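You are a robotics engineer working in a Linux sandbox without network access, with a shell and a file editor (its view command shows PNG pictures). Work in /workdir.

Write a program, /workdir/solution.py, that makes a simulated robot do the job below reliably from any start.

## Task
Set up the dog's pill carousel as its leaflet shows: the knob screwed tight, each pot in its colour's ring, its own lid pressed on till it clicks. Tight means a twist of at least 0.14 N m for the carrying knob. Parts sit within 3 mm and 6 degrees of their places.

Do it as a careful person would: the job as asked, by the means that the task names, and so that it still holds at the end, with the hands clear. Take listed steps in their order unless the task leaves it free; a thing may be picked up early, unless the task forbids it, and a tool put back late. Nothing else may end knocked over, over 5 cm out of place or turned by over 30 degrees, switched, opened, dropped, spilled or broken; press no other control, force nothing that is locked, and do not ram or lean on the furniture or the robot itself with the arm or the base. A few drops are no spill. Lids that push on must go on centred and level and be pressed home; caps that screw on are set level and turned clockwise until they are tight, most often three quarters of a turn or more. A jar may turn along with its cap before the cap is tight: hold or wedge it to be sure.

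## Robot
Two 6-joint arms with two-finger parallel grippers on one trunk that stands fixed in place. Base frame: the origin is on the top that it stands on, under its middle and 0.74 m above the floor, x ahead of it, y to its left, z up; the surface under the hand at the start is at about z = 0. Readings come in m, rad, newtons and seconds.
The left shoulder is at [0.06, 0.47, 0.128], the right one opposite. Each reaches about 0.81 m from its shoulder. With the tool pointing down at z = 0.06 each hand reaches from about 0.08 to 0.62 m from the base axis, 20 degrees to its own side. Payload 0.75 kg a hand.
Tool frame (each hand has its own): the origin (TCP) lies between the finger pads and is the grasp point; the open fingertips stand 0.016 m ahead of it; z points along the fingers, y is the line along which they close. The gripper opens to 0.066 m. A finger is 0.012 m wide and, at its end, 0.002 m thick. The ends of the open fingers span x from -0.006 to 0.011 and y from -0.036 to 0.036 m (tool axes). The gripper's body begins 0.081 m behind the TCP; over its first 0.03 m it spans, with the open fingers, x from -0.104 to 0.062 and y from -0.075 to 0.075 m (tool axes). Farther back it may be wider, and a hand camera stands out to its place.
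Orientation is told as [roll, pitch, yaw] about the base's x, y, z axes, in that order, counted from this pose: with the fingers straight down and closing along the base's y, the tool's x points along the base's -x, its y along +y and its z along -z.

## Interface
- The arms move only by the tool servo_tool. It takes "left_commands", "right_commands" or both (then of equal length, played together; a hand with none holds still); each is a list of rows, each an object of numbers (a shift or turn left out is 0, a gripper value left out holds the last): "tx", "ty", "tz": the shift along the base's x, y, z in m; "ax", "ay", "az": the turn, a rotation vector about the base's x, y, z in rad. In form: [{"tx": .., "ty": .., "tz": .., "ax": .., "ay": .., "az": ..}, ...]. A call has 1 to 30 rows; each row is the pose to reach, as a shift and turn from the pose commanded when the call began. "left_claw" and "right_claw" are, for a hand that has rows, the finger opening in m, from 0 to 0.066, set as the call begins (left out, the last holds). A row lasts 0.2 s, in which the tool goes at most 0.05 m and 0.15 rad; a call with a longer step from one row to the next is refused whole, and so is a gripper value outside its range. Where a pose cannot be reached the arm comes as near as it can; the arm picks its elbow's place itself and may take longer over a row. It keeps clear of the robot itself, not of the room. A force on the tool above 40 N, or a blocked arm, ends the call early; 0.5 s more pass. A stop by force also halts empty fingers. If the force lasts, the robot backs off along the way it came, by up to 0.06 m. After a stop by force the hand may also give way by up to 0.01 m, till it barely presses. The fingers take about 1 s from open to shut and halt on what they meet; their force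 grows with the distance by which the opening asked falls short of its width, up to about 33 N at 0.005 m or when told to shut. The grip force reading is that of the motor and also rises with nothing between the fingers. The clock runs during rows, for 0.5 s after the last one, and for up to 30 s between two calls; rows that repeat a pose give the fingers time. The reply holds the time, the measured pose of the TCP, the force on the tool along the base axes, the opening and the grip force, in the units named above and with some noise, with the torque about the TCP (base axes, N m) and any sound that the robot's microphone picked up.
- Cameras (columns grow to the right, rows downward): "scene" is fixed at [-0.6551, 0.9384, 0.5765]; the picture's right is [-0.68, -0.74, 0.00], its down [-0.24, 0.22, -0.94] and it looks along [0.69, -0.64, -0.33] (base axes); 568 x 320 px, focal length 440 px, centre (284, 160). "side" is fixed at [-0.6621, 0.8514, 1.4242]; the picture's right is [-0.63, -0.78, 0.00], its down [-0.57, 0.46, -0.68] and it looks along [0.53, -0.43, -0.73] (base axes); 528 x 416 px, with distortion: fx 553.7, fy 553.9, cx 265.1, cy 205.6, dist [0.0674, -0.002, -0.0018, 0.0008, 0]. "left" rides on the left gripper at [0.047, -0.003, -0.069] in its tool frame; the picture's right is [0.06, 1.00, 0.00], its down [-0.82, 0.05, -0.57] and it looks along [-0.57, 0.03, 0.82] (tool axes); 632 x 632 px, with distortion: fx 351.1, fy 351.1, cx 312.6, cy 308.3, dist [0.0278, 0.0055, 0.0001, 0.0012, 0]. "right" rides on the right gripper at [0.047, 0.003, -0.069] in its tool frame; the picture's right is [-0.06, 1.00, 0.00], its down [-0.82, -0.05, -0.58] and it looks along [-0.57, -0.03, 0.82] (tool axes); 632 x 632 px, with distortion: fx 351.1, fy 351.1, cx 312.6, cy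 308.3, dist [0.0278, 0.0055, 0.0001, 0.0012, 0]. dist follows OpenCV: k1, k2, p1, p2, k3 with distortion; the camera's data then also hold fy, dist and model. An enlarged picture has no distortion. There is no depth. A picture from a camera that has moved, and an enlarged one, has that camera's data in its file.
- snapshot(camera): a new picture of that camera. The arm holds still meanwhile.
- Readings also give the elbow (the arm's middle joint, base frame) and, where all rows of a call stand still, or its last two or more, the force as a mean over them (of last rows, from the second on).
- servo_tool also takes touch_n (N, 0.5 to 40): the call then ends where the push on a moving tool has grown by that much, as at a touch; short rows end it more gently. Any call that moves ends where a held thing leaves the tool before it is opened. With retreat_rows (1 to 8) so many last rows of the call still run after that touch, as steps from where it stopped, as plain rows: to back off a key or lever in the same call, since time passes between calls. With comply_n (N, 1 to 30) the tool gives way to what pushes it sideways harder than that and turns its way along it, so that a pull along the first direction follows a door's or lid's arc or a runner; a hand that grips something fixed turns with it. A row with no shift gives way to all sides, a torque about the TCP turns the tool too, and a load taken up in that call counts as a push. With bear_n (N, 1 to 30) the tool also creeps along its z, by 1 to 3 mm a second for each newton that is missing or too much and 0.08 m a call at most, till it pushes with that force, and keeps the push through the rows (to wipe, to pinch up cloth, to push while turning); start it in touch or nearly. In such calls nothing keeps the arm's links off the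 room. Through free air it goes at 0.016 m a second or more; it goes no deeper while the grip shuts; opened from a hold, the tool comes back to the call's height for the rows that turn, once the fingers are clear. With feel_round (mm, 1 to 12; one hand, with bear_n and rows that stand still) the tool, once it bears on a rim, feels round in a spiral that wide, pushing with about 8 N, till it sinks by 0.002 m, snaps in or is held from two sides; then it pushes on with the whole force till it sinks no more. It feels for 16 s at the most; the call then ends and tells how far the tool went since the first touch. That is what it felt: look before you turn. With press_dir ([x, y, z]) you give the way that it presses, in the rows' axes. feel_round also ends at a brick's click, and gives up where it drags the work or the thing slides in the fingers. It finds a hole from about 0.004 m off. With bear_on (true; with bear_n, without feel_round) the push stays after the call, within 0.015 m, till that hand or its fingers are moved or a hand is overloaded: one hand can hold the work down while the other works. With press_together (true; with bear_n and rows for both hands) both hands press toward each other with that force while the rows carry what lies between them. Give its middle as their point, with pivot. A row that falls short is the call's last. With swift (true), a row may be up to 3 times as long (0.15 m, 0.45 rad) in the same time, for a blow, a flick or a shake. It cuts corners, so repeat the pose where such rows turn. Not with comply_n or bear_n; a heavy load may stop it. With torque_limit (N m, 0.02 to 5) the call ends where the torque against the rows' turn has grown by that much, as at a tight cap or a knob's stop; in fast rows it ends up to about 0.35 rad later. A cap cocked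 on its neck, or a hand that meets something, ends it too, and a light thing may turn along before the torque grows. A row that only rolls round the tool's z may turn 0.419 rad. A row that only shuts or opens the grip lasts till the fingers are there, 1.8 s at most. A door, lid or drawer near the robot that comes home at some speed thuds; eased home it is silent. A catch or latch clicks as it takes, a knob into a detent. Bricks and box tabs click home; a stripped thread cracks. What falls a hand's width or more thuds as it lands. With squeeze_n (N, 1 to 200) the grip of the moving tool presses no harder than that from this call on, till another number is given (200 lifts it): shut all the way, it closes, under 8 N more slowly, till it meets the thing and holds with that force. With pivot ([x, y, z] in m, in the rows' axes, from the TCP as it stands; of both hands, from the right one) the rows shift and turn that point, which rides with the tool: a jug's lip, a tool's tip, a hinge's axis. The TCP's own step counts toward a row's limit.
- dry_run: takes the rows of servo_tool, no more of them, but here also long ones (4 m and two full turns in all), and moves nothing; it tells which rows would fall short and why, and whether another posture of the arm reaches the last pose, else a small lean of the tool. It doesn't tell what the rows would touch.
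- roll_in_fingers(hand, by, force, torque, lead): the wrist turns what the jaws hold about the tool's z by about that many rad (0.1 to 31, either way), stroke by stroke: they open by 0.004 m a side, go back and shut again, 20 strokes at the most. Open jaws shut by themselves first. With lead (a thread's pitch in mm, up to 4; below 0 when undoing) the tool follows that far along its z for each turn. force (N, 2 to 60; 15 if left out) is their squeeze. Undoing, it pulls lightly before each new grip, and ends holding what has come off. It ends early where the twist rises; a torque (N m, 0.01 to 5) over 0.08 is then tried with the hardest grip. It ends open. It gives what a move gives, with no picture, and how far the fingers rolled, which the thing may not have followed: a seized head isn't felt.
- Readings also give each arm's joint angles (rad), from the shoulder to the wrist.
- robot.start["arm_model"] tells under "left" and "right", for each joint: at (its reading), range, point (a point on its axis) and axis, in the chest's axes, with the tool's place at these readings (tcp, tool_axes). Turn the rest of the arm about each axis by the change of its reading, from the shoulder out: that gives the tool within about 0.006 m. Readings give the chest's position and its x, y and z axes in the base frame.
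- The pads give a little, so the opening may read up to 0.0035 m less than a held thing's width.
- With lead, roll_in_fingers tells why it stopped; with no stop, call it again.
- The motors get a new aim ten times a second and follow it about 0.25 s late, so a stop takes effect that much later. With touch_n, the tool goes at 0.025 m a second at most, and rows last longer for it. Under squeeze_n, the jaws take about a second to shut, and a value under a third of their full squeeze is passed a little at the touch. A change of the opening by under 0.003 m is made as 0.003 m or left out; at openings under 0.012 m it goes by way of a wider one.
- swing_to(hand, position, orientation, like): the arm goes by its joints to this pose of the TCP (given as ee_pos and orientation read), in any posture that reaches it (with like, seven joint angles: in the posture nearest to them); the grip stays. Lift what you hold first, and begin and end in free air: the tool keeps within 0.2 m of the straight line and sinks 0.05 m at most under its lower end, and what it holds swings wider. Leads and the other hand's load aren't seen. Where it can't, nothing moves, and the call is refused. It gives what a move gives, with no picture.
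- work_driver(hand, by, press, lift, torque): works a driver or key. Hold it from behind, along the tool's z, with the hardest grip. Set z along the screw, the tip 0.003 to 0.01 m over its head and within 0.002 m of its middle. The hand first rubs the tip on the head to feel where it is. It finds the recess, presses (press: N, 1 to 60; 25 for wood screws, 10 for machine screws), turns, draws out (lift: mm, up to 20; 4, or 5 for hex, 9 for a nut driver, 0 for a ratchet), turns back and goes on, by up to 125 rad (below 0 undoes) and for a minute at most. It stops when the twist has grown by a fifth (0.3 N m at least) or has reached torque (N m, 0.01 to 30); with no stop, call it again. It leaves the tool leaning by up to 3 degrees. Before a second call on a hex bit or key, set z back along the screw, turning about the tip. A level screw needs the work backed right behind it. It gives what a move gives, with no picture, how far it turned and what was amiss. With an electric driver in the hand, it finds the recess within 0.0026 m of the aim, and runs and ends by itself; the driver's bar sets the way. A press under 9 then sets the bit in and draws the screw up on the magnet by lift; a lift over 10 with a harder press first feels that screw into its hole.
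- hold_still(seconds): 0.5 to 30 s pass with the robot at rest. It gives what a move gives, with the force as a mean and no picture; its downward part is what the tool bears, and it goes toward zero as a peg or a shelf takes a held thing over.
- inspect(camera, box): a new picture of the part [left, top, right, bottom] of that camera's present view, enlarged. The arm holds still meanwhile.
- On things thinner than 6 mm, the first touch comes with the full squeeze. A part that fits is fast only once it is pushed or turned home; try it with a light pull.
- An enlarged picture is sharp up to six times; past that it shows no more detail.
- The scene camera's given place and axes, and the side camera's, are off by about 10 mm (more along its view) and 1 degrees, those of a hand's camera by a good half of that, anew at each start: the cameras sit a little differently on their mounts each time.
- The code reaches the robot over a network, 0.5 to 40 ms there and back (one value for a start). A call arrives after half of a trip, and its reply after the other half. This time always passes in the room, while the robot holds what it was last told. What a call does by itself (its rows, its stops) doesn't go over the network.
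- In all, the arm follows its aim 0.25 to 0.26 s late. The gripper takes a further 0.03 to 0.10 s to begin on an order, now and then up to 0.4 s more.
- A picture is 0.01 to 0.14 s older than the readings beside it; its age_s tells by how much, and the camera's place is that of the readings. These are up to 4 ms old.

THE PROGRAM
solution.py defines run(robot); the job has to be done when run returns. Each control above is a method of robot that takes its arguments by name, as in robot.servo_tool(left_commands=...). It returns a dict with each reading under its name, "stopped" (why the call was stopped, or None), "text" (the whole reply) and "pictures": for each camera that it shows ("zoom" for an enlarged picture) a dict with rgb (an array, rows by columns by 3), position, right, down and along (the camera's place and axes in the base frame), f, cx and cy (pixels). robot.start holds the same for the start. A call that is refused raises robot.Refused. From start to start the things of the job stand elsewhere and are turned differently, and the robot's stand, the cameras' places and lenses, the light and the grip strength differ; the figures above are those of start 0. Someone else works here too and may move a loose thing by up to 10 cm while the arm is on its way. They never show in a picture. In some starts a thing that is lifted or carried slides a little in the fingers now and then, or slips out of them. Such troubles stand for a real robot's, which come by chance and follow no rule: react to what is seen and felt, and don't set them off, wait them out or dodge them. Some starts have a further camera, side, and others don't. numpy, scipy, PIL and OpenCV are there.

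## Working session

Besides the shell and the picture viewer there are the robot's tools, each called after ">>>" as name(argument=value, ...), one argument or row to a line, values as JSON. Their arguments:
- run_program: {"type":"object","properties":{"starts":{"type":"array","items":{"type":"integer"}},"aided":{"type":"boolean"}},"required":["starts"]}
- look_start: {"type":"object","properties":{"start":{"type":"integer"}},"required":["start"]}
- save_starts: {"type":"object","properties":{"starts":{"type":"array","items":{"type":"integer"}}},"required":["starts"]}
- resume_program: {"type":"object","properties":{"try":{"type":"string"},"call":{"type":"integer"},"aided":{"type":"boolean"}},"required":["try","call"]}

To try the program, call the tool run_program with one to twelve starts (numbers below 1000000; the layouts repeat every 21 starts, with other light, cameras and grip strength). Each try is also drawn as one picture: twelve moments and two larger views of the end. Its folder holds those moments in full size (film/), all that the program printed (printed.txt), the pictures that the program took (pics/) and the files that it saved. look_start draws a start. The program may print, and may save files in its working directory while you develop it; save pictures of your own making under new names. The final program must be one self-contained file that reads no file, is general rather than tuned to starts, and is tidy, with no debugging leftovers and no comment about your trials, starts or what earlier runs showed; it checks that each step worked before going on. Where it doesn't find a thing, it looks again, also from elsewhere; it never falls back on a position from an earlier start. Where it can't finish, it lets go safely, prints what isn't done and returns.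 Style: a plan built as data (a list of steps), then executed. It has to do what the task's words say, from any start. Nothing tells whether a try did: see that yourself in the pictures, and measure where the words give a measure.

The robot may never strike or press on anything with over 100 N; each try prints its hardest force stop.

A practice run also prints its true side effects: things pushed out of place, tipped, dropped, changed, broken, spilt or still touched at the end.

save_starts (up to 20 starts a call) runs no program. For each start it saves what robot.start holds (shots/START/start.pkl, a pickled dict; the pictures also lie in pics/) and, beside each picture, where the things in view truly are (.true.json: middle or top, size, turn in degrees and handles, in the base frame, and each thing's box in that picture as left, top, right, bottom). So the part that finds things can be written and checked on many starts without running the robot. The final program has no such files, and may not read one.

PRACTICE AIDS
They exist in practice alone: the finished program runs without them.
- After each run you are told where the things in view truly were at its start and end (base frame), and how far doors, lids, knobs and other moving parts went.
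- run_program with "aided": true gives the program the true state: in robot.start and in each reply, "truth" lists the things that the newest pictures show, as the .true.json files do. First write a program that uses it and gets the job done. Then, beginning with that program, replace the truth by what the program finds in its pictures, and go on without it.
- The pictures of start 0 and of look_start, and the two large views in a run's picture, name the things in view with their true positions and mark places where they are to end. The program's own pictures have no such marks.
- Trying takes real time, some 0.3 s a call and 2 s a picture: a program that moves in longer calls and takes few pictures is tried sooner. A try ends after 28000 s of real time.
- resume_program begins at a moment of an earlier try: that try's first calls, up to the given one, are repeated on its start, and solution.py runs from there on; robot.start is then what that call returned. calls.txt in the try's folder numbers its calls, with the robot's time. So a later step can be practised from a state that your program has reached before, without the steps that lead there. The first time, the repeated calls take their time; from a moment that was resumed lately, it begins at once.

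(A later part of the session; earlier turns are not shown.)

```bash
cd /workdir; cat src/p4_bench* src/p5_job*
```

```text
# ------------------------------------------------------------------------------ the bench

LID_DEPTH = 0.009
MAP_CELL = 0.01
MAP_X, MAP_Y = np.arange(0.0, 0.9, MAP_CELL), np.arange(-0.9, 0.9, MAP_CELL)


@dataclass(eq=False)
class Part:
    kind: str
    colour: str
    pose: np.ndarray = None
    seated: bool = False
    clicked: bool = False
    lift: float = 0.0  # how far a seated part still is above its place
    last_seen: np.ndarray = None
    tried: list = field(default_factory=list)  # tool poses that have been used on it

    def __str__(self):
        return "the knob" if self.kind == "knob" else f"the {self.colour} {self.kind}"

    @property
    def seat(self):
        """Where it belongs, in the base's frame."""
        if self.kind == "knob":
            return pose(UP * BASE_TOP)
        return raised(ring_pose(self.colour), BASE_TOP + (HEIGHT["pot"] - LID_DEPTH) * (self.kind == "lid"))

    @property
    def middle(self):
        return self.pose[:3, 3] + self.pose[:3, 2] * HEIGHT[self.kind] / 2

    def lose(self):
        if self.pose is not None:
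            self.last_seen = self.middle
        self.pose, self.seated = None, False

    def solids(self, where=np.eye(4)):
        return part_solids(self.kind, self.colour, where)

    def looks_right(self, view, where):
        """Its own colour has to prevail, and the end that faces the camera has to be open or shut as it should.

        Of the knob both ends have to show, so that they can be told apart.
        """
        if self.kind == "knob":
            return view.shows(placed(where, np.outer([0.005, HEIGHT["knob"] - 0.005], UP))).all()
        patch = view.silhouette(self.solids(where)) > 0
        if max(COLOURS, key=lambda colour: view.masks[colour][patch].sum()) != self.colour:
            return False
        facing = unit(view.pose[:3, 3] - where[:3, 3]) @ where[:3, 2]
        inside, rim = (view.brightness(where, HEIGHT[self.kind] * (facing > 0), radius) for radius in (0.009, 0.0165))
        if min(len(inside), len(rim)) < 20 or abs(facing) < 0.3:
            return False
        return (np.median(inside) < 0.7 * np.percentile(rim, 75)) == ((self.kind == "pot") == (facing > 0))


def centred(kind, middle, axes):
    return pose(middle - axes[:, 2] * HEIGHT[kind] / 2, axes)


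def lying(kind, middle, yaw):
    """The pose of a part on its side on the table, with its axis heading that way and its own x axis up."""
    droop = 0.04 if kind == "knob" else 0
    axes = about(2, yaw) @ about(1, droop) @ np.array([[0, 0, 1], [0, -1, 0], [1, 0, 0]])
    return centred(kind, middle * [1, 1, 0] + UP * (RADIUS[kind] - droop * HEIGHT[kind] / 2), axes)


def resting(kind, where):
    """The nearest pose in which a part stands or lies on the table."""
    middle = where[:3, 3] + where[:3, 2] * HEIGHT[kind] / 2
    if abs(where[2, 2]) < 0.7:
        return lying(kind, middle, heading(where[:3, 2]))
    axes = swing(where[:3, 2], UP * np.sign(where[2, 2])) @ where[:3, :3]
    return centred(kind, middle * [1, 1, 0] + UP * HEIGHT[kind] / 2, axes)


def on_table(kind, where):
    rest = resting(kind, where)
    return abs(where[2, 3] - rest[2, 3]) < 0.006 and where[:3, 2] @ rest[:3, 2] > 0.99


def doubt_of(kind, where, spread):
    """How a loose part that is about in this pose may differ from it, along and about its own axes."""
    if not on_table(kind, where):
        return [spread, spread, spread, 25 * spread, 25 * spread, 1e-4]
    if abs(where[2, 2]) > 0.7:
        return [spread, spread, 0.0007, 0.004, 0.004, 1e-4]
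    return [0.0007, spread, spread, 25 * spread, 0.004, 1e-4]


class Bench:
    """What is known about the table: the base, the parts, the robot's own fixtures and the backdrop."""

    def __init__(self, shoulders):
        self.base = None
        self.parts = {(kind, colour): Part(kind, colour) for kind in ("pot", "lid") for colour in COLOURS}
        self.parts["knob", "grey"] = Part("knob", "grey")
        self.fixtures = [Solid(pose(), [(0, 0.048), (0.05, 0.048)], None),
                         Solid(pose(rotation=about(1, -0.27)), [(0, 0.036), (0.7, 0.036)], None)]
        for shoulder in shoulders:
            foot = pose(shoulder * [1, 1, 0])
            self.fixtures += [Solid(foot, [(0, 0.105), (0.02, 0.105)], None),
                              Solid(foot, [(0, 0.065), (0.16, 0.065)], None)]
        self.bare = np.zeros((len(MAP_Y), len(MAP_X)), np.uint8)
        self.backdrop = np.full(len(MAP_Y), 0.4)

    def move_base(self, where):
        self.base = where
        for part in self.parts.values():
            if part.seated:
                part.pose = where @ raised(part.seat, part.lift)

    def loose(self, without=()):
        parts = [part for part in self.parts.values() if part.pose is not None and not part.seated]
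        return [solid for part in parts if part not in without for solid in part.solids(part.pose)]

    def carousel(self, without=()):
        """The base with all that is seated on it, in its own frame."""
        parts = [part for part in self.parts.values() if part.seated and part not in without]
        return base_solids() + [solid for part in parts for solid in part.solids(raised(part.seat, part.lift))]

    def solids(self, without=()):
        return self.loose(without) + (shifted(self.base, self.carousel(without)) if self.base is not None else [])

    def accounted_for(self, view, solids):
        """A mask of these solids of the carousel, of the robot, and of any part that has just been made out."""
        return view.explained | view.silhouette(shifted(self.base, solids), 2) | view.silhouette(self.fixtures, 4)

    def patches(self, view, part):
        """Patches of the part's colour that may be the part; white passes for the knob's grey."""
        return view.blobs(part.colour, self.accounted_for(view, self.carousel()[0 if part.kind == "knob" else 1:]))

    def usual_poses(self, view, part):
        """Poses on the table that would explain the picture: the knob on its side, the other parts upright."""
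        if part.kind == "knob":
            yield from view.search_knob(0, self.accounted_for(view, self.carousel()))
            return
        for blob in self.patches(view, part):
            around = (cv2.dilate(blob, round_kernel(9)) > cv2.dilate(blob, round_kernel(3))) & (view.fingers == 0)
            if view.masks["table"][around].sum() < 0.3 * around.sum():
                continue
            depth = cv2.distanceTransform(blob, cv2.DIST_L2, 5)
            for _ in range(2):
                _, radius, _, centre = cv2.minMaxLoc(depth)
                spot = view.on_plane(centre, HEIGHT[part.kind] / 2)[0]
                if 0.008 < radius * view.local(spot)[2] / view.focal[0] < 0.03:
                    yield pose(spot * [1, 1, 0])
                cv2.circle(depth, centre, round(1.5 * radius), 0, -1)

    def fallen_poses(self, view, part):
        """Poses that would explain the picture if the part has fallen: any way up, on the table or the carousel."""
        kind, half = part.kind, HEIGHT[part.kind] / 2

        def over_base(point):
            return norm((point - self.base[:3, 3])[:2]) < BASE_RADIUS + 0.04

        for floor in (0.01, BASE_TOP, RING_TOP) if kind == "knob" else ():
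            guesses = view.search_knob(floor, self.accounted_for(view, []))
            yield from (guess for guess in guesses if over_base(guess[:3, 3]))
        for blob in self.patches(view, part):
            centre = np.argwhere(blob).mean(0)[::-1]
            spot = view.on_plane(centre, half)[0]
            if not 0.015 < blob.sum() ** 0.5 * view.local(spot)[2] / view.focal[0] < 0.09:
                continue
            for floor in (0, BASE_TOP, RING_TOP, BASE_TOP + HEIGHT["pot"]) if over_base(spot) else (0,):
                upright, lower = (view.on_plane(centre, floor + height)[0] for height in (half, RADIUS[kind]))
                yield from (centred(kind, upright, axes) for axes in (np.eye(3), FINGERS_DOWN))
                yield from (raised(lying(kind, lower, yaw), floor) for yaw in YAWS[::3])

    def spot(self, view, part, fallen=False):
        """The best fit of a loose part in this picture, or None; a pot and its lid compete for the same patches."""
        rivals = [rival for rival in self.parts.values() if rival.colour == part.colour and not rival.seated]
        others = self.solids(rivals)

        def fits(rival):
            guesses = [*self.usual_poses(view, rival), *(self.fallen_poses(view, rival) if fallen else [])]
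            found = [view.fit(rival.solids(), guess, doubt_of(rival.kind, guess, 0.01), 0.008, others)
                     for guess in guesses if norm(view.local(guess[:3, 3])) < 0.6]
            return [fit for fit in found if fit.support > 0.5 and fit.count > 25 and rival.looks_right(view, fit.pose)]

        own = fits(part)
        for other in [fit for rival in rivals if own and rival is not part for fit in fits(rival)]:
            own = [fit for fit in own if fit.support > other.support or norm((fit.pose - other.pose)[:2, 3]) > 0.025]
        return max(own, key=lambda fit: fit.support, default=None)

    def map_table(self, view):
        """Note where bare table is seen. The backdrop (leaflet, wall) begins where it ends, row by row."""
        cells = np.stack(np.meshgrid(MAP_X, MAP_Y, [0.0]), -1)[:, :, 0]
        clear = cv2.morphologyEx(view.masks["table"], cv2.MORPH_OPEN, round_kernel(4))
        self.bare |= view.sample(clear, view.pixels(cells)) & (norm(cells - view.pose[:3, 3], axis=2) < 0.7)
        self.bare |= distance_to(Solid(self.base, DISC, None), cells) < 0.02
        hidden = cv2.morphologyEx(1 - self.bare, cv2.MORPH_OPEN, round_kernel(4)) & (MAP_X > 0.4)
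        self.backdrop = np.where(hidden.any(1), MAP_X[hidden.argmax(1)], MAP_X[-1])

    def clearance(self, tools, points, without=()):
        """For each tool pose, the least distance of these points of the hand from anything on the table."""
        points = placed(tools, points)
        gap = np.full(points.shape[:-1], 1.0)
        low, high = points.reshape(-1, 3).min(0) - 0.17, points.reshape(-1, 3).max(0) + 0.17
        for solid in self.solids(without) + self.fixtures:
            if (solid.pose[:2, 3] > low[:2]).all() and (solid.pose[:2, 3] < high[:2]).all():
                gap = np.minimum(gap, distance_to(solid, points))
        nearest = np.min([np.roll(self.backdrop, k) for k in range(-2, 3)], 0)
        limit = np.minimum(np.interp(points[..., 1], MAP_Y, nearest) + 0.35 * points[..., 2], max(nearest.max(), 0.6))
        return np.minimum(gap, limit - points[..., 0]).min(-1)

    def free_spots(self, part, shoulders, radius):
        """Places near the part where that radius of table is open, well within reach from these shoulders."""
        spots = np.stack(np.meshgrid(np.arange(0.08, 0.5, 0.03), np.arange(-0.6, 0.6, 0.03), [0.0]), -1).reshape(-1, 3)
        reach = norm((spots[:, None] - shoulders)[..., :2], axis=2)
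        room = self.clearance(pose(spots), np.array([UP * 0.01]), [part]) - radius
        cost = (norm(spots - part.middle, axis=1) + 10 * np.maximum(0.05 - room, 0)
                + 10 * np.maximum(np.abs(reach - 0.41) - 0.11, 0).max(1))
        cost[room < 0.012] = np.inf
        chosen = []
        while len(chosen) < 6 and np.isfinite(cost.min()):
            chosen.append(spots[cost.argmin()])
            cost[norm(spots - chosen[-1], axis=1) < 0.05] = np.inf
        return np.reshape(chosen, (-1, 3))
# ------------------------------------------------------------------------------ getting about

BASE_DOUBT = [0.02] * 3 + [0.1] * 3
DRAWN_IN = [-0.16, 1.7, 0, 1.6]
# Where a hand looks from to cover its side of the table: azimuth and radius from the shoulder, height, lean.
SWEEP = np.array([(-0.3, 0.2, 0.27, 0.3), (0.35, 0.3, 0.3, 0.1), (0.95, 0.36, 0.28, 0.1),
                  (0.8, 0.22, 0.27, 0.3), (1.6, 0.24, 0.27, 0.3)])


class Explorer:
    """Both arms at the bench: moving clear of things, and looking for them."""

    def __init__(self, robot):
        self.arms = [Arm(robot, side) for side in ("left", "right")]
        self.bench = Bench([arm.shoulder for arm in self.arms])
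        self.dice = np.random.default_rng(0)

    def other(self, arm):
        return self.arms[arm is self.arms[0]]

    def nearest_first(self, point):
        return sorted(self.arms, key=lambda arm: norm(point - arm.shoulder))

    def gap(self, arm, tools, points, part):
        """For each tool pose, how far these points of the hand stay from everything but the table and the part."""
        return np.minimum(self.bench.clearance(tools, points, [part]), arm.guard_gap(tools, points))

    def room(self, arm, tools):
        """Clearance of the hand and its load from things and from the layer over the table, at each tool pose."""
        points = [BODY_POINTS, both_fingers(arm.width)]
        if arm.load:
            points += [placed(arm.in_hand, rim_points(profile, 10)) for profile in SHAPES[arm.load.kind]]
        points = np.vstack(points)
        return np.minimum(self.gap(arm, tools, points, arm.load), lowest(tools, points) - 0.02)

    def routes(self, arm, ends):
        """Joint paths between two tool poses: ever higher arcs, then drawn in, then by way of some third posture."""
        first, last = arm.inverse(ends)

        def tops(heights):
            return np.clip(arm.inverse(np.array(list(map(raised, ends, heights)))), JOINT_LOW, JOINT_HIGH)

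        for height in (0, 0.08, 0.11, 0.14, 0.18, 0.23):
            yield np.array([first, *tops(np.maximum(height - ends[:, 2, 3], 0)), last])
        up, down = tops(np.maximum(0.15 - ends[:, 2, 3], 0))
        yield np.array([first, up, np.r_[up[0], DRAWN_IN, up[5]], np.r_[down[0], DRAWN_IN, down[5]], down, last])
        for _ in range(80):
            up, down = tops(self.dice.uniform(0, 0.1, 2))
            via = up + (down - up) * self.dice.random(6) + self.dice.normal(0, 0.15, 6)
            yield np.array([first, up, np.clip(via, JOINT_LOW, JOINT_HIGH), down, last])

    def travel(self, arm, goal):
        """Take the hand to a pose, by the first route that keeps clear of everything."""
        ends = np.array([arm.pose, goal])
        at_ends = self.room(arm, ends)
        best = (-np.inf, None)
        for route in self.routes(arm, ends):
            path = arm.spaced(route, 0.015)
            tools = arm.forward(path)
            away = norm((tools[:, None] - ends)[..., :2, 3], axis=2)
            spare = (self.room(arm, tools) - np.minimum((at_ends - 0.002 + 0.3 * away).min(1), 0.025)).min()
            best = max(best, (spare, path), key=lambda option: option[0])
            if spare >= 0:
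                break
        if best[0] < 0: log('  route', round(best[0], 4), at_ends.round(3), arm.inverse(ends).round(2).tolist())
        if best[0] < -0.012:
            raise Trouble(f"the {arm.side} arm has no clear way")
        arm.follow(best[1][1:])

    def park(self, arm):
        """Lift the hand and swing it aside, out of the other arm's way."""
        goal = pose(arm.shoulder * [1, 1, 0] + [0.25, 0, 0.24], hand_axes(0, 0))
        if arm.miss(goal) > 0.04:
            self.travel(arm, goal)

    def viewpoints(self, arm, target, distances, leans):
        """Clear tool poses within reach, from which the target shows between the fingers."""
        ray = arm.camera[:3, :3] @ unit([0, -0.3, 1])
        yaw, lean, distance = (grid.ravel() for grid in np.meshgrid(YAWS[::2], leans, distances))
        axes = hand_axes(yaw, lean)
        tools = pose(target - (axes @ (arm.camera[:3, 3] + distance[:, None] * ray)[..., None])[..., 0], axes)
        tools = tools[arm.reaches(tools) & ((axes @ ray)[:, 2] < -0.6) & (tools[:, 2, 3] > 0.09)]
        return tools[self.room(arm, tools) > 0.025] if len(tools) else tools

    def sweep(self, arm, stray=0):
        """Pictures from high up that cover the arm's side of the table."""
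        self.park(self.other(arm))
        strays = stray * self.dice.uniform(-1, 1, SWEEP.shape) * [0.3, 0.03, 0.02, 0.2]
        for azimuth, radius, height, lean in SWEEP + strays:
            axes = about(2, azimuth * arm.inward)
            self.travel(arm, pose(arm.shoulder * [1, 1, 0] + axes @ [radius, 0, height], axes @ hand_axes(0, lean)))
            yield arm.look()

    def views_of(self, point, distance, count):
        """Pictures of a place on the table from several sides, the handiest first."""
        arm = self.nearest_first(point)[0]
        self.park(self.other(arm))
        tools = self.viewpoints(arm, point * [1, 1, 0], [distance], (0.6, 0.4, 0.2, 0, -0.2))
        for _ in range(count):
            if len(tools):
                chosen = tools[norm(arm.inverse(tools) - arm.q, axis=1).argmin()]
                tools = tools[tools[:, :3, 1] @ chosen[:3, 1] < 0.3]
                self.travel(arm, chosen)
                yield arm.look()

    def search(self, point):
        """Pictures for finding a lost thing: of the place where it was, then of the whole table."""
        if point is not None:
            yield from self.views_of(point, 0.3, 3)
        for arm in self.arms if point is None else self.nearest_first(point):
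            yield from self.sweep(arm, stray=1)

    def find(self, part):
        """Look for a part; near where it was last seen, it may have fallen."""
        for view in self.search(part.last_seen):
            fit = self.bench.spot(view, part, fallen=part.last_seen is not None)
            if fit:
                part.pose = fit.pose
                log('  found', part, part.middle.round(3), part.pose[:3, 2].round(2), round(fit.support, 2))
                return
        raise Trouble(f"{part} is not to be seen")

    def spot_base(self, view):
        """Fit the base wherever it shows in the picture."""
        guess = view.search_base()
        fit = None if guess is None else view.fit(self.bench.carousel(), guess, BASE_DOUBT, 0.02)
        return fit if fit and fit.support > 0.35 and fit.count > 150 else None

    def find_base(self):
        for view in self.search(self.bench.base[:3, 3]):
            fit = self.spot_base(view)
            if fit:
                self.bench.move_base(level(fit.pose))
                log('  found base', fit.pose[:3, 3].round(3), round(fit.support, 2))
                return
        raise Trouble("the base is not to be seen")

    def calibrate(self, arm):
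        """Look at the base from many postures, and solve for the arm's errors. Returns the base's pose."""
        self.park(self.other(arm))
        sightings = []

        def note(view):
            fit = self.spot_base(view)
            if fit:
                sightings.append(sighting(view, fit))
                solution = solve_errors(arm, sightings)
                arm.errors = solution.errors
                self.bench.move_base(solution.base)
                self.bench.map_table(view)
                log('calib', arm.side, round(fit.support, 2), round(solution.misfit, 2), solution.base[:2, 3].round(4), arm.q.round(2))
            return fit

        for _ in range(16):
            if not sightings and not any(map(note, chain([arm.look()], self.sweep(arm), self.sweep(arm, stray=1)))):
                raise Trouble("the base is not to be seen")
            tools = self.viewpoints(arm, self.bench.base[:3, 3], (0.19, 0.25, 0.33), np.arange(-0.6, 0.9, 0.2))
            joints = arm.inverse(tools) * [1, 1, 1, 1, 1, 0.4]
            used = np.array([q for q, _, _ in sightings]) * [1, 1, 1, 1, 1, 0.4]
            self.travel(arm, tools[norm(joints[:, None] - used, axis=2).min(1).argmax()])
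            if not note(arm.look()):
                any(map(note, self.sweep(arm)))
            if len(sightings) >= 9:
                arm.calibrated = True
                return self.bench.base
        raise Trouble(f"the {arm.side} arm could not be calibrated")

    def agree(self, bases):
        """No arm can tell the offset of its own waist; choose both so that they see the base at one place."""
        def turned(offsets):
            return [pose(arm.shoulder, about(2, offset)) @ pose(-arm.shoulder) @ bases[arm]
                    for arm, offset in zip(self.arms, offsets)]

        def misfit(offsets):
            left, right = turned(offsets)
            return np.r_[untwist(inv(left) @ right)[[0, 1, 5]] / [0.001, 0.001, 0.004], offsets / ERROR_DOUBT[0]]

        best = least_squares(misfit, np.zeros(2))
        log('agree', best.x, best.cost)
        if best.cost > 15:
            return False
        for arm, offset in zip(self.arms, best.x):
            arm.errors[0] += offset
        self.bench.move_base(turned(best.x)[1])
        return True

    def calibrate_arms(self):
        """Calibrate each arm, and once more if they disagree, as they do when the base is moved in between."""
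        bases = {}
        for arm in self.arms * 2:
            bases[arm] = self.calibrate(arm)
            if len(bases) == 2 and self.agree(bases):
                return

    def survey(self):
        """Look the table over, and note where it is bare and where the loose parts are."""
        self.bench.bare[:] = 0
        best = {}
        for arm in self.arms[::-1]:
            for view in self.sweep(arm):
                self.bench.map_table(view)
                for key, part in self.bench.parts.items():
                    fit = None if part.seated else self.bench.spot(view, part)
                    if fit and fit.support * fit.count ** 0.25 > best.get(key, 0):
                        best[key], part.pose = fit.support * fit.count ** 0.25, fit.pose
        for part in self.bench.parts.values():
            if part.pose is None:
                with suppress(Trouble):
                    self.find(part)
        log(self.bench.base[:3, 3].round(4), [(str(p), None if p.pose is None else p.middle.round(3).tolist()) for p in self.bench.parts.values()])
```

```bash
cd /workdir; cat src/p6_hands*
```

```text
# ------------------------------------------------------------------------------ handling

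PAD = np.array([0.0, 0.0, 0.01])
HOVER = 0.045
# Where parts are gripped: how far up their axis, and how wide they are there.
HOLDS = {"pot": (0.022, 0.036), "lid": (0.0085, 0.0424),
         "knob": (0.067, 0.0316), "shaft": (0.036, 0.016), "foot": (0.005, 0.036)}
SPINS = pose(rotation=about(2, YAWS))
HELD_DOUBT = np.array([0.0015, 0.001, 0.004, 0.01, 0.06, 1e-4])


def leans_round(best, spread, step, weight):
    """Angles between a grip and its part's axis, each with a penalty that grows from the best one on."""
    offsets = sorted(np.arange(-round(spread / step), round(spread / step) + 1) * step, key=abs)
    return [(way * (best + offset), weight * abs(offset)) for offset in offsets for way in ((-1, 1) if best else (1,))]


SEATING_LEANS = leans_round(0, 0.48, 0.08, 4)
STANDING_LEANS = leans_round(0, 0.88, 0.08, 4)
RIGHTING_LEANS = leans_round(1.0, 0.4, 0.1, 2)
LYING_LEANS = leans_round(np.pi / 2, 0.6, 0.15, 2)
TURNING_LEANS = leans_round(0.75 * np.pi, 0.1, 0.05, 2)

Move = namedtuple("Move", "cost arm span pick put seating", defaults=(None,) * 5)
NO_MOVE = Move(np.inf)


def grip_on(hold, lean):
    """The tool's pose in a part's frame; the fingers close along the part's y axis."""
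    height, pad = HOLDS[hold][0], PAD
    if hold in ("pot", "lid"):
        height, pad = height + 0.007 * abs(np.sin(lean)), PAD + [TIP[0], 0, 0]
        if abs(lean) > 0.65 * np.pi:
            height = HEIGHT[hold] - height
    return pose(UP * height, hand_axes(0, lean)) @ pose(-pad)


class Handler(Explorer):
    """Choosing grips, and picking and putting parts by eye."""

    def cost(self, arm, tools, part, span, margin):
        """How awkward each tool pose is for taking or leaving a part; infinite where it is impossible.

        The margin is the room that is wanted beside the fingers. Poses that have been tried before cost more.
        """
        cost = np.full(len(tools), np.inf)
        good = (np.abs(tools[:, 2, 1]) < 0.52) & (lowest(tools, BODY_POINTS) > 0.01)
        good &= (lowest(tools, both_fingers(span + 0.016)) > 0) & arm.reaches(tools) & arm.reaches(raised(tools, 0.02))
        if good.any():
            tools, q = tools[good], arm.inverse(tools[good])
            body = np.minimum(self.gap(arm, tools, BODY_POINTS, part), lowest(tools, BODY_POINTS))
            fingers = self.gap(arm, tools, both_fingers(span + 0.005), part)
            cramped = np.maximum(1 - body / 0.025, 0) ** 2 + np.maximum(1 - fingers / margin, 0) ** 2
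            strained = 3 * np.maximum(0.75 - q[:, 2], 0) + 2 * np.maximum(0.5 - q[:, 4], 0) + 0.02 * q[:, 5] ** 2
            repeated = sum(norm(steps(used, tools) / np.repeat([0.015, 0.3], 3), axis=1) < 1 for used in part.tried)
            cost[good] = (np.where((body > 0.002) & (fingers > 0), 0, np.inf)
                          + 3 * cramped + strained + 3 * np.abs(tools[:, 2, 1]) + repeated)
        return cost

    def put_cost(self, arm, puts, part, span, seating):
        """At a ring, the camera is best outside the base, from where it sees the other rings."""
        cost = self.cost(arm, puts, part, span, 0.008 if seating else 0.015)
        if seating and part.kind != "knob":
            cost += 0.5 - 0.5 * puts[:, :3, 0] @ self.bench.base[:3, :3] @ unit(part.seat[:3, 3] * [1, 1, 0])
        return cost

    def opening_for(self, arm, tool, part, span):
        """The opening that leaves the fingers as far from the part as from anything else."""
        def slack(opening):
            fingers = both_fingers(opening)
            sunk = abs(tool[2, 1]) > 0.1 and lowest(tool, fingers) < 0.0005
            return min((opening - span) / 2, self.gap(arm, tool[None], fingers, part)[0], 0 if sunk else 1)

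        return max(np.minimum(span + np.arange(0.006, 0.031, 0.002), OPEN), key=slack)

    def plan(self, arm, part, goals, leans, hold, seating=False):
        """The easiest way for the arm to take the part and bring it to one of these poses."""
        best, span = NO_MOVE, HOLDS[hold][1]
        for lean, penalty in leans:
            if penalty < best.cost and len(goals):
                grips = SPINS @ grip_on(hold, lean)
                picks, puts = part.pose @ grips, np.vstack([goal @ grips for goal in goals])
                taking = penalty + self.cost(arm, picks, part, span, 0.02)
                if taking.min() < best.cost:
                    leaving = self.put_cost(arm, puts, part, span, seating)
                    best = cheapest([best, Move(taking.min() + leaving.min(), arm, span, picks[taking.argmin()],
                                                puts[leaving.argmin()], seating)])
        return best

    def best_at_seat(self, part, shut=False):
        """The arm and tool pose that work most easily on the part's seat: in a grip, or with shut fingers."""
        best, span = NO_MOVE, 0 if shut else HOLDS[part.kind][1]
        for lean, penalty in SEATING_LEANS[:1] if part.kind == "knob" else SEATING_LEANS:
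            puts = self.bench.base @ raised(part.seat, 0.02 * shut) @ SPINS @ grip_on(part.kind, lean)
            for arm in self.arms if penalty < best.cost else []:
                cost = penalty + self.put_cost(arm, puts, part, span, True)
                best = cheapest([best, Move(cost.min(), arm, span, None, puts[cost.argmin()], True)])
        return best

    def stands(self, part, arms):
        """Poses in which the part can be stood on the table, within reach of these arms."""
        return pose(self.bench.free_spots(part, [arm.shoulder for arm in arms], RADIUS[part.kind]))

    def beds(self, part, arm):
        """Poses in which the part can be laid on its side, such that the arm can stand it up from there."""
        return [lying(part.kind, spot, heading(spot - arm.shoulder) + angle)
                for spot in self.bench.free_spots(part, [arm.shoulder], 0.04) for angle in (-1.6, 1.6)]

    def choose(self, part, bother):
        """The part's next move: to its seat, or to where it is easier to take, if that is worth the bother."""
        ideal, kind = self.best_at_seat(part), part.kind
        if not ideal.arm:
            return NO_MOVE
        log('  ideal', ideal.arm.side, round(ideal.cost, 2))

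        def to_stand(leans):
            return cheapest(self.plan(arm, part, self.stands(part, [arm, ideal.arm]), leans, kind) for arm in self.arms)

        def to_bed(leans, hold):
            return cheapest(self.plan(arm, part, self.beds(part, arm), leans, hold) for arm in self.arms)

        if tilt(part.pose) > 0.75 * np.pi:
            return to_bed(TURNING_LEANS, kind)
        if tilt(part.pose) > 0.25 * np.pi:
            move, extra = to_stand(RIGHTING_LEANS), 3 * bother
            other = to_bed(LYING_LEANS, "shaft" if kind == "knob" else kind) if move.cost > extra else NO_MOVE
            if kind == "knob" and min(move.cost, other.cost) > extra:
                other = cheapest([other, to_bed(LYING_LEANS, "foot"), to_bed(LYING_LEANS, "knob")])
        else:
            leans = SEATING_LEANS[:1] if kind == "knob" else SEATING_LEANS
            move = cheapest(self.plan(arm, part, [self.bench.base @ part.seat], leans, kind, True) for arm in self.arms)
            extra = ideal.cost + bother
            other = to_stand(STANDING_LEANS) if move.cost > extra else NO_MOVE
        return other if other.cost + extra < move.cost else move

    def fetch(self, part):
        """Take a part in a grip that can seat it; it may have to be stood up or brought nearer first."""
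        for bother in (0.8, 2, 4, 8, 16):
            if part.pose is None:
                self.find(part)
            if on_table(part.kind, part.pose):
                part.pose = resting(part.kind, part.pose)
            move = self.choose(part, bother)
            if not move.arm:
                break
            log(part, 'direct' if move.seating else 'relay', move.arm.side, round(move.cost, 2), 'lean', np.arccos(np.clip(-move.pick[:3, 2] @ part.pose[:3, 2], -1, 1)).round(2), 'at', part.middle.round(3), 'to', move.put[:3, 3].round(3), 'q', move.arm.inverse(np.array([move.pick, move.put])).round(2).tolist(), 't', move.arm.reply['clock'])
            self.pick(part, move)
            if move.seating:
                return move
            self.set_down(move.arm, move.put)
        part.lose()
        raise Trouble(f"there is no good grip on {part}")

    def refit(self, view, part, search):
        """Bring a loose part's pose up to date; it has to be about where it was."""
        doubt = doubt_of(part.kind, part.pose, 0.005)
        fit = view.fit(part.solids(), part.pose, doubt, search, self.bench.solids([part]))
        log('  refit', round(fit.support, 2), fit.count, (untwist(inv(part.pose) @ fit.pose) * 1000).round(1))
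        if fit.support < 0.35:
            fit = self.bench.spot(view, part)
            if not fit:
                part.lose()
                raise Trouble(f"{part} is not where it was")
            if norm(fit.pose[:3, 3] - part.pose[:3, 3]) > 0.015 or fit.pose[:3, 2] @ part.pose[:3, 2] < 0.95:
                part.pose = fit.pose
                raise Trouble(f"{part} has moved")
            fit = view.fit(part.solids(), pose(fit.pose[:3, 3], part.pose[:3, :3]), doubt, 0.003)
        part.pose = fit.pose

    def glance(self, view, known):
        """Note any other loose parts that show nearby in the picture, as they may have been moved."""
        view.explained = view.silhouette(known.solids(known.pose), 4)
        for part in self.bench.parts.values():
            fit = None if part.seated or part is known else self.bench.spot(view, part)
            if fit and fit.support > 0.65 and norm(fit.pose[:2, 3] - view.tool[:2, 3]) < 0.15:
                if part.pose is None or norm(fit.pose[:3, 3] - part.pose[:3, 3]) > 0.008: log('  glance', part, None if part.pose is None else part.pose[:3, 3].round(3), fit.pose[:3, 3].round(3), round(fit.support, 2))
                part.pose = fit.pose

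    def pick(self, part, move):
        arm, relative = move.arm, inv(part.pose) @ move.pick
        part.tried += [move.pick, move.put]
        self.park(self.other(arm))
        arm.claw(self.opening_for(arm, move.pick, part, move.span))
        self.travel(arm, raised(move.pick, HOVER))
        view = arm.look()
        self.refit(view, part, 0.012)
        self.glance(view, part)
        if self.bench.clearance((part.pose @ relative)[None], both_fingers(arm.opening), [part]) < -0.002:
            raise Trouble(f"something is in the way of {part}")
        arm.settle(raised(part.pose @ relative, 0.03), (arm.opening - move.span) / 7, 3)
        arm.slide(raised(part.pose @ relative, 0.005))
        self.refit(arm.look(), part, 0.004)
        arm.settle(part.pose @ relative, 0.001)
        log('  at grip', (untwist(inv(part.pose @ relative) @ arm.pose) * 1000).round(1), round(arm.opening, 3))
        if arm.miss(part.pose @ relative) > 0.004:
            raise Trouble(f"the hand does not get to {part}")
        if not arm.grip(move.span):
            raise Trouble(f"the fingers missed {part}")
        view = arm.look()
        self.refit(view, part, 0.003)
        arm.load, arm.in_hand = part, inv(view.tool) @ part.pose
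        arm.slide(raised(arm.pose, 0.025))
        self.check_load(arm, arm.look())

    def check_load(self, arm, view):
        """Measure how the part lies in the fingers."""
        part = arm.load
        guess, others = view.tool @ arm.in_hand, self.bench.solids([part])
        fit = view.fit(part.solids(), guess, [1e-4] * 3 + [1e-3] * 3, 0.0005, others)
        loose = view.fit(part.solids(), guess, HELD_DOUBT, 0.004, others)
        if max(fit.support, loose.support) < 0.35:
            loose = view.fit(part.solids(), guess, 3 * HELD_DOUBT, 0.01, others)
        log('  held', round(fit.support, 2), round(loose.support, 2), fit.count, (untwist(inv(guess) @ loose.pose) * 1000).round(1), arm.width)
        if loose.support > fit.support + 0.25:
            fit = loose
            arm.in_hand = inv(view.tool) @ fit.pose
            log('  SLID')
        part.pose = view.tool @ arm.in_hand
        if not arm.holding or (fit.support < 0.15 and fit.count > 20):
            raise Trouble(f"{part} has slipped")

    def check_base(self, view, search=0.004, without=()):
        """Bring the base's pose up to date. It may have turned a little, but has to be about where it was."""
        base, body = self.bench.base, self.bench.carousel(without)
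        others = self.bench.loose() + [solid for part in without if part.seated for solid in part.solids(part.pose)]
        fit = view.fit(body, base, [0.003, 0.003, 0.001, 0.004, 0.004, 0.02], search, others)
        log('  base', round(fit.support, 2), fit.count, (untwist(inv(base) @ fit.pose) * 1000).round(1))
        if fit.support < 0.4:
            guesses = base @ pose(rotation=about(2, np.linspace(-0.6, 0.3, 7)))
            fits = [view.fit(body, guess, [0.01, 0.01, 0.001, 0.004, 0.004, 0.1], 0.012, others) for guess in guesses]
            fit = max([fit] + fits, key=lambda option: option.support)
            log('  base again', round(fit.support, 2), fit.count, (untwist(inv(base) @ fit.pose) * 1000).round(1))
        if fit.support < 0.28:
            raise Trouble("the base is not where it was")
        self.bench.move_base(fit.pose)

    @staticmethod
    def aligned(arm, goal):
        """The tool pose, nearest to the present one, that brings the held part into the goal's place and axis."""
        now = arm.pose @ arm.in_hand
        return pose(goal[:3, 3], swing(now[:3, 2], goal[:3, 2]) @ now[:3, :3]) @ inv(arm.in_hand)

    def let_go(self, arm):
        """Open the fingers as far as there is room, and lift them straight off the part."""
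        part, arm.load = arm.load, None
        log('  before', (arm.pose[:3, 3] * 1000).round(1))
        arm.relax()
        held = arm.pose
        part.pose = held @ arm.in_hand
        arm.claw(self.opening_for(arm, held, part, arm.span))
        log('  let go', (held[:3, 3] * 1000).round(1), (untwist(inv(held) @ arm.pose) * 1000).round(1), round(arm.opening, 3))
        arm.follow(arm.inverse(np.array([raised(held, height) for height in (0.002, 0.015, 0.03, HOVER)])), 0.007)
        log('  lifted', (untwist(inv(raised(held, HOVER)) @ arm.pose) * 1000).round(1))

    def set_down(self, arm, put):
        """Put the held part on the table."""
        part = arm.load
        spot = resting(part.kind, put @ arm.in_hand)
        self.travel(arm, raised(put, 0.03))
        view = arm.look()
        self.check_load(arm, view)
        self.glance(view, part)
        if self.bench.clearance(spot[None], np.vstack([rim_points(p, 12) for p in SHAPES[part.kind]]), [part]) < 0.002:
            raise Trouble(f"the place meant for {part} is taken")
        goal = self.aligned(arm, spot)
        arm.settle(raised(goal, 0.006), 0.002)
        arm.slide(raised(goal, -0.002), free=False)
        log('  down', (untwist(inv(goal) @ arm.pose) * 1000).round(1), arm.reply[arm.side + '_contact_force'])
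        self.let_go(arm)
        part.pose = resting(part.kind, part.pose)
```

```bash
cd /workdir; cat src/p7_steps*
```

```text
# ------------------------------------------------------------------------------ the job

# How far above its place a part first meets its seat, and where it comes to rest before it is pressed or screwed.
ENTRY = {"pot": RING_TOP - BASE_TOP, "lid": LID_DEPTH, "knob": STUD_TOP - BASE_TOP}
REST = {"pot": 0.0, "lid": 0.002, "knob": 0.0073}
EASY_REACH = 0.555
PITCH = 0.00125
ROLL_LIMIT = 2.7
TIGHT = 0.14
WRIST_FRICTION = 0.08
ATTEMPTS = 6


def is_home(offset):
    return norm(offset[:2]) < 0.0022 and offset[2] < 0.0024 and norm(offset[3:5]) < 0.07


class Job(Handler):
    """The steps of the plan. Each checks its own result, raises Trouble if that is not right, and can be repeated."""

    def __init__(self, robot):
        super().__init__(robot)
        self.shaken, self.undone = True, []

    def hover_over(self, part):
        """Bring the handiest hand over a part's seat. Returns its arm."""
        move = self.best_at_seat(part, shut=True)
        if not move.arm:
            raise Trouble(f"no hand gets to the place of {part}")
        self.park(self.other(move.arm))
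        self.travel(move.arm, raised(move.put, 0.035))
        return move.arm

    def draw_base_near(self):
        """If the base stands too far off, hook the shut fingers into its nearest ring and draw it in."""
        bench = self.bench
        for _ in range(3):
            shoulder = self.nearest_first(bench.base[:3, 3])[0].shoulder
            way = (shoulder - bench.base[:3, 3]) * [1, 1, 0]
            if norm(way) < EASY_REACH:
                return
            pulls = about(2, np.array([0, -0.25, 0.25, -0.5, 0.5])) @ unit(way) * (norm(way) - EASY_REACH + 0.02)
            room = [min(distance_to(solid, bench.base[:3, 3] + pull) for solid in bench.loose()) for pull in pulls]
            pull = pulls[np.minimum(room, BASE_RADIUS + 0.02).argmax()]
            pot = min((bench.parts["pot", colour] for colour in COLOURS),
                      key=lambda part: -(bench.base @ part.seat)[:3, 3] @ pull)
            arm = self.hover_over(pot)
            self.check_base(arm.look(), 0.012)
            hook, slack = arm.tips_at((bench.base @ pot.seat)[:3, 3] + UP * 0.005), 0.012 * unit(pull)
            arm.claw(0)
            arm.settle(raised(hook, 0.015), 0.002)
            arm.slide(hook)
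            arm.slide(pose(pull + slack) @ hook, free=False)
            arm.slide(pose(pull) @ hook, free=False)
            arm.slide(raised(pose(pull) @ hook, HOVER))
            arm.claw(OPEN)
            self.find_base()
        raise Trouble("the base does not come nearer")

    def insert(self, part):
        """Fetch a part and lower it into its seat. Returns the arm, which still holds it."""
        move = self.fetch(part)
        arm, entry, rest = move.arm, ENTRY[part.kind], REST[part.kind]
        self.travel(arm, raised(move.put, entry + 0.035))
        self.line_up(arm, entry + 0.012, 0.003, search=0.012)
        arm.heard = ""
        for attempt in range(4):
            goal = self.line_up(arm, entry + 0.003, 0.0008)
            arm.slide(raised(goal, max(entry - 0.006, rest - 0.001)), 0.004, free=False)
            log('  enter', ((arm.pose - goal)[:3, 3] * 1000).round(1), arm.reply[arm.side + '_contact_force'])
            arm.sink(7)
            aside, above = norm((arm.pose - goal)[:2, 3]), (arm.pose - goal)[2, 3]
            log('  rest', ((arm.pose - goal)[:3, 3] * 1000).round(1), arm.reply[arm.side + '_contact_force'])
            if above > rest + 0.0015 and "snap" not in arm.heard and aside < 0.0015 * (1 + attempt):
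                arm.feel_in()
                log('  felt', ((arm.pose - goal)[:3, 3] * 1000).round(1), arm.reply[arm.side + '_contact_force'])
                arm.sink(7)
                aside, above = norm((arm.pose - goal)[:2, 3]), (arm.pose - goal)[2, 3]
                log('  rest', ((arm.pose - goal)[:3, 3] * 1000).round(1), arm.reply[arm.side + '_contact_force'])
            if (above < rest + 0.002 and aside < 0.005) or "snap" in arm.heard:
                return arm
            arm.slide(raised(arm.pose, entry + 0.01 - above))
        raise Trouble(f"{part} does not go in")

    def line_up(self, arm, height, within, search=0.004):
        """Bring the held part that high over its seat, by eye. Returns the tool pose that seats it."""
        view = arm.look()
        self.check_load(arm, view)
        self.check_base(view, search)
        goal = self.aligned(arm, self.bench.base @ arm.load.seat)
        arm.settle(raised(goal, height), within, 5)
        log('  over', ((arm.pose - goal)[:3, 3] * 1000).round(1))
        if arm.miss(raised(goal, height)) > within + 0.004:
            raise Trouble(f"{arm.load} does not get over its place")
        return goal

    def release(self, arm):
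        arm.load.seated = True
        self.let_go(arm)
        self.bench.move_base(self.bench.base)

    def offset(self, view, part):
        """How a seated pot or lid lies against its place, along and about its axes; None if that does not show."""
        self.check_base(view, 0.008, [part])
        seat, others = self.bench.base @ part.seat, self.bench.solids([part])
        fit = view.fit(part.solids(), part.pose, [0.001, 0.001, 0.002, 0.03, 0.03, 1e-4], 0.003, others)
        if fit.support < 0.6:
            doubt = [0.004] * 3 + [0.15, 0.15, 1e-4]
            askew = max((view.fit(part.solids(), raised(part.pose, lift), doubt, 0.008, others)
                         for lift in (0, 0.005, 0.011)), key=lambda option: option.support)
            log('  askew?', round(fit.support, 2), round(askew.support, 2), (untwist(inv(seat) @ askew.pose) * 1000).round(1))
            fit = askew if askew.support > max(fit.support + 0.25, 0.5) else fit
        log('  seat', part, round(fit.support, 2), fit.count, (untwist(inv(seat) @ fit.pose) * 1000).round(1), part.looks_right(view, fit.pose))
        if fit.support > 0.25 and (part.kind == "pot" or part.clicked or part.looks_right(view, fit.pose)):
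            return untwist(inv(seat) @ fit.pose)
        return None

    def examine(self, arm, part):
        """A seated part's offset, as seen from where the hand is, or else from other sides."""
        for view in chain([arm.look()], self.views_of(part.middle, 0.2, 3)):
            offset = self.offset(view, part)
            if offset is not None:
                return offset
        part.lose()
        raise Trouble(f"{part} is not in its place")

    def unseat(self, part, offset):
        """Note that a part has to be taken up again from where it has stuck."""
        part.seated, part.pose = False, self.bench.base @ part.seat @ twist(offset)
        raise Trouble(f"{part} sits askew")

    # ---- the knob

    def fit_knob(self, knob):
        if not knob.seated:
            arm = self.insert(knob)
            knob.lift = REST["knob"]
            self.stroke(arm, knob, WRIST_FRICTION)
            self.release(arm)
        self.tighten(knob)

    @staticmethod
    def screw(arm, knob, pace, count, **options):
        """Roll the wrist clockwise in so many rows, following the thread down. Tells whether it was stopped."""
        before = arm.command[5]
        rolls = np.unique(np.minimum(before + pace * np.arange(1, count + 1), ROLL_LIMIT))
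        rows = np.tile(arm.command, (len(rolls), 1))
        rows[:, 5] = rolls
        sinking = pose(np.outer(before - rolls, UP * PITCH / (2 * np.pi)))
        stopped = arm.servo(arm.inverse(sinking @ arm.forward(rows)), **options)
        knob.lift -= (arm.command[5] - before) * PITCH / (2 * np.pi)
        log('  turn', arm.q[5].round(2), arm.reply[arm.side + '_contact_force'], arm.reply[arm.side + '_moment'], 'lift', round(knob.lift * 1000, 1))
        if stopped and "torque" not in stopped:
            raise Trouble(f"the {arm.side} arm was stopped: {stopped}")
        return bool(stopped)

    def stroke(self, arm, knob, friction):
        """Turn the held knob to the end of the wrist's range; tells whether it got tight before that.

        Where the twist rises, it goes on in small steps. The knob is tight when the twist is well above
        what is asked, or stays above that for so long that the base must be turning along.
        """
        while arm.command[5] < ROLL_LIMIT - 0.01:
            if self.screw(arm, knob, 0.14 if knob.lift > 0.002 else 0.06, MOST_ROWS, torque_limit=0.2):
                twists = []
                while arm.command[5] < ROLL_LIMIT - 0.01 and (len(twists) < 6 or np.median(twists[-5:]) > TIGHT):
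                    self.screw(arm, knob, 0.008, 2)
                    twists.append(arm.torque - friction)
                    if twists[-1] > 2.5 * TIGHT or len(twists) > 45:
                        return True
        return False

    def tighten(self, knob):
        """Turn the knob down its thread, stroke by stroke."""
        arm, frictions = self.nearest_first(knob.middle)[0], [WRIST_FRICTION]

        def grip():
            q = arm.inverse(knob.pose @ grip_on("knob", 0))
            return arm.forward(np.r_[q[:5], -ROLL_LIMIT])

        def measure():
            view = arm.look()
            self.check_base(view, 0.008, [knob])
            fit = view.fit(knob.solids(), knob.pose, [0.0003, 0.0003, 0.002, 0.003, 0.003, 1e-4], 0.003)
            log('  knob', round(fit.support, 2), fit.count, 'lift', round(knob.lift * 1000, 1), (untwist(inv(self.bench.base @ knob.seat) @ fit.pose) * 1000).round(1))
            if fit.support > 0.25:
                knob.lift = max((inv(self.bench.base @ knob.seat) @ fit.pose)[2, 3], 0)
            self.bench.move_base(self.bench.base)

        self.park(self.other(arm))
        arm.claw(0.05)
        self.travel(arm, raised(grip(), 0.03))
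        measure()
        for _ in range(14):
            arm.follow(arm.inverse(grip()), 0.045)
            frictions.append(abs(arm.torque))
            measure()
            arm.settle(grip(), 0.001, 3)
            if not arm.grip(HOLDS["knob"][1]):
                knob.lose()
                raise Trouble("the knob is not on its stud")
            tight = self.stroke(arm, knob, max(np.median(frictions), WRIST_FRICTION))
            arm.relax()
            arm.claw(0.05)
            self.bench.move_base(self.bench.base)
            if tight:
                arm.slide(raised(arm.pose, 0.03))
                measure()
                if knob.lift > 0.0025:
                    raise Trouble("the knob jams above its seat")
                knob.lift = 0.0
                return
        raise Trouble("the knob does not get tight")

    # ---- pots and lids

    def seat_pot(self, pot):
        if pot.seated:
            arm = self.hover_over(pot)
        else:
            arm = self.insert(pot)
            self.release(arm)
        offset = self.examine(arm, pot)
        if not is_home(offset):
            self.unseat(pot, offset)

    def close_lid(self, lid):
        if lid.seated:
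            arm = self.hover_over(lid)
        else:
            arm = self.insert(lid)
            self.release(arm)
            lid.clicked = "snap" in arm.heard
        offset = self.examine(arm, lid)
        if not (lid.clicked and is_home(offset)) and (lid.clicked or offset[2] < 0.006):
            offset = self.examine(self.push_on(lid, offset), lid)
        if not lid.clicked and offset[2] > 0.004:
            self.unseat(lid, offset)
        if not (lid.clicked and is_home(offset)):
            raise Trouble(f"{lid} is not home")

    def push_on(self, lid, offset):
        """Press a lid with the shut fingertips, at its high side if it is tilted, till it clicks. Returns the arm."""
        arm = self.hover_over(lid)
        self.check_base(arm.look(), 0.008, [lid])
        side = np.clip(0.12 * np.array([-offset[4], offset[3]]), -0.01, 0.01)
        goal = arm.tips_at(placed(self.bench.base @ lid.seat @ twist(offset), np.array([[*side, HEIGHT["lid"]]]))[0])
        arm.claw(0)
        arm.settle(raised(goal, 0.008), 0.0015, 3)
        arm.heard = ""
        arm.slide(raised(goal, -0.001), 0.004, free=False)
        with suppress(Trouble):
            for force in (6, 10, 14) if lid.clicked else (8, 14, 20, 25, 29, 33, 36):
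                arm.press(force)
                log('  press', force, ((arm.pose - goal)[:3, 3] * 1000).round(1), arm.reply[arm.side + '_contact_force'], arm.reply[arm.side + '_moment'])
                if "snap" in arm.heard or (goal - arm.pose)[2, 3] > 0.008 + max(offset[2], 0):
                    break
        arm.relax()
        lid.clicked |= "snap" in arm.heard
        arm.slide(raised(arm.pose, HOVER))
        arm.claw(OPEN)
        return arm

    # ---- running the plan

    @staticmethod
    def back_off(arm):
        """Take an arm in hand and lift it clear. It keeps what it carries, and lets go of anything else."""
        arm.adrift = True
        arm.anchor()
        if arm.load and not arm.holding:
            arm.load.pose = arm.pose @ arm.in_hand
            arm.load.lose()
            arm.load = None
        if not arm.load and arm.opening < arm.width - 0.008:
            arm.claw(min(arm.width + 0.008, OPEN))
        if arm.pose[2, 3] < 0.12:
            arm.slide(raised(arm.pose, 0.04))
        if not arm.load:
            arm.claw(OPEN)

    def put_aside(self, arm):
        """Put what the hand holds on open table, by touch."""
        part = arm.load
        goals = [*self.stands(part, [arm]), *(self.beds(part, arm) if part.kind == "knob" else [])]
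        puts = np.vstack([goal @ SPINS for goal in goals]) @ inv(arm.in_hand)
        costs = self.put_cost(arm, puts, part, arm.span, False)
        self.travel(arm, raised(puts[np.lexsort((puts[:, 2, 2], costs))[0]], 0.02))
        arm.lower_to_touch()
        self.let_go(arm)
        part.pose = resting(part.kind, part.pose)

    def recover(self):
        """Lift the hands clear, make sure of the base, and put down what is still held."""
        for arm in self.arms:
            self.back_off(arm)
        if all(arm.calibrated for arm in self.arms):
            with suppress(Trouble):
                self.find_base()
        for arm in self.arms:
            if arm.load:
                self.put_aside(arm)

    def stand_back(self):
        for arm in self.arms:
            self.park(arm)

    def round_order(self):
        """The colours in turn round the base, ending at the handiest ring, since the last one has the least room."""
        if "survey the table" in self.undone:
            return COLOURS
        finished = copy(self)
        finished.bench = deepcopy(self.bench)
        for part in finished.bench.parts.values():
            part.seated = True
        first = 1 + np.argmin([finished.best_at_seat(finished.bench.parts["lid", colour]).cost for colour in COLOURS])
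        return COLOURS[first:] + COLOURS[:first]

    def perform(self, step):
        """Do a step, recovering and trying again after whatever goes wrong; tells whether it got done."""
        for _ in range(ATTEMPTS):
            try:
                log('STEP', step.name, _dump(self, step.name))
                if self.shaken:
                    self.recover()
                self.shaken = True
                step.action(self, *(self.bench.parts[key] for key in step.parts))
                self.shaken = False
                return True
            except Exception as trouble:
                print(f"{step.name}: {trouble}")
                log('TROUBLE', step.name, str(trouble)[:150], max(arm.reply['clock'] for arm in self.arms), '' if isinstance(trouble, Trouble) else __import__('traceback').format_exc())
        return False

    def execute(self, plan):
        for step in plan:
            if step.needs in self.undone or not self.perform(step):
                self.undone.append(step.name)


Step = namedtuple("Step", "name action parts needs", defaults=((), None))
OPENING_STEPS = [
    Step("calibrate the arms", Job.calibrate_arms),
    Step("survey the table", Job.survey, (), "calibrate the arms"),
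    Step("have the base within reach", Job.draw_base_near, (), "survey the table"),
    Step("screw the knob tight", Job.fit_knob, [("knob", "grey")], "survey the table"),
]


def closing_steps(colours):
    return [
        *(Step(f"seat the {c} pot", Job.seat_pot, [("pot", c)], "survey the table") for c in colours),
        *(Step(f"press the {c} lid on", Job.close_lid, [("lid", c)], f"seat the {c} pot") for c in colours),
        *(Step(f"check the {c} pot and lid", Job.close_lid, [("lid", c)], f"press the {c} lid on") for c in colours),
        Step("take the hands clear", Job.stand_back),
    ]


def run(robot):
    job = Job(robot)
    job.execute(OPENING_STEPS)
    job.execute(closing_steps(job.round_order()))
    print("Not done: " + "; ".join(job.undone) if job.undone else "The pill carousel is set up.")
    log('END', job.undone)
```

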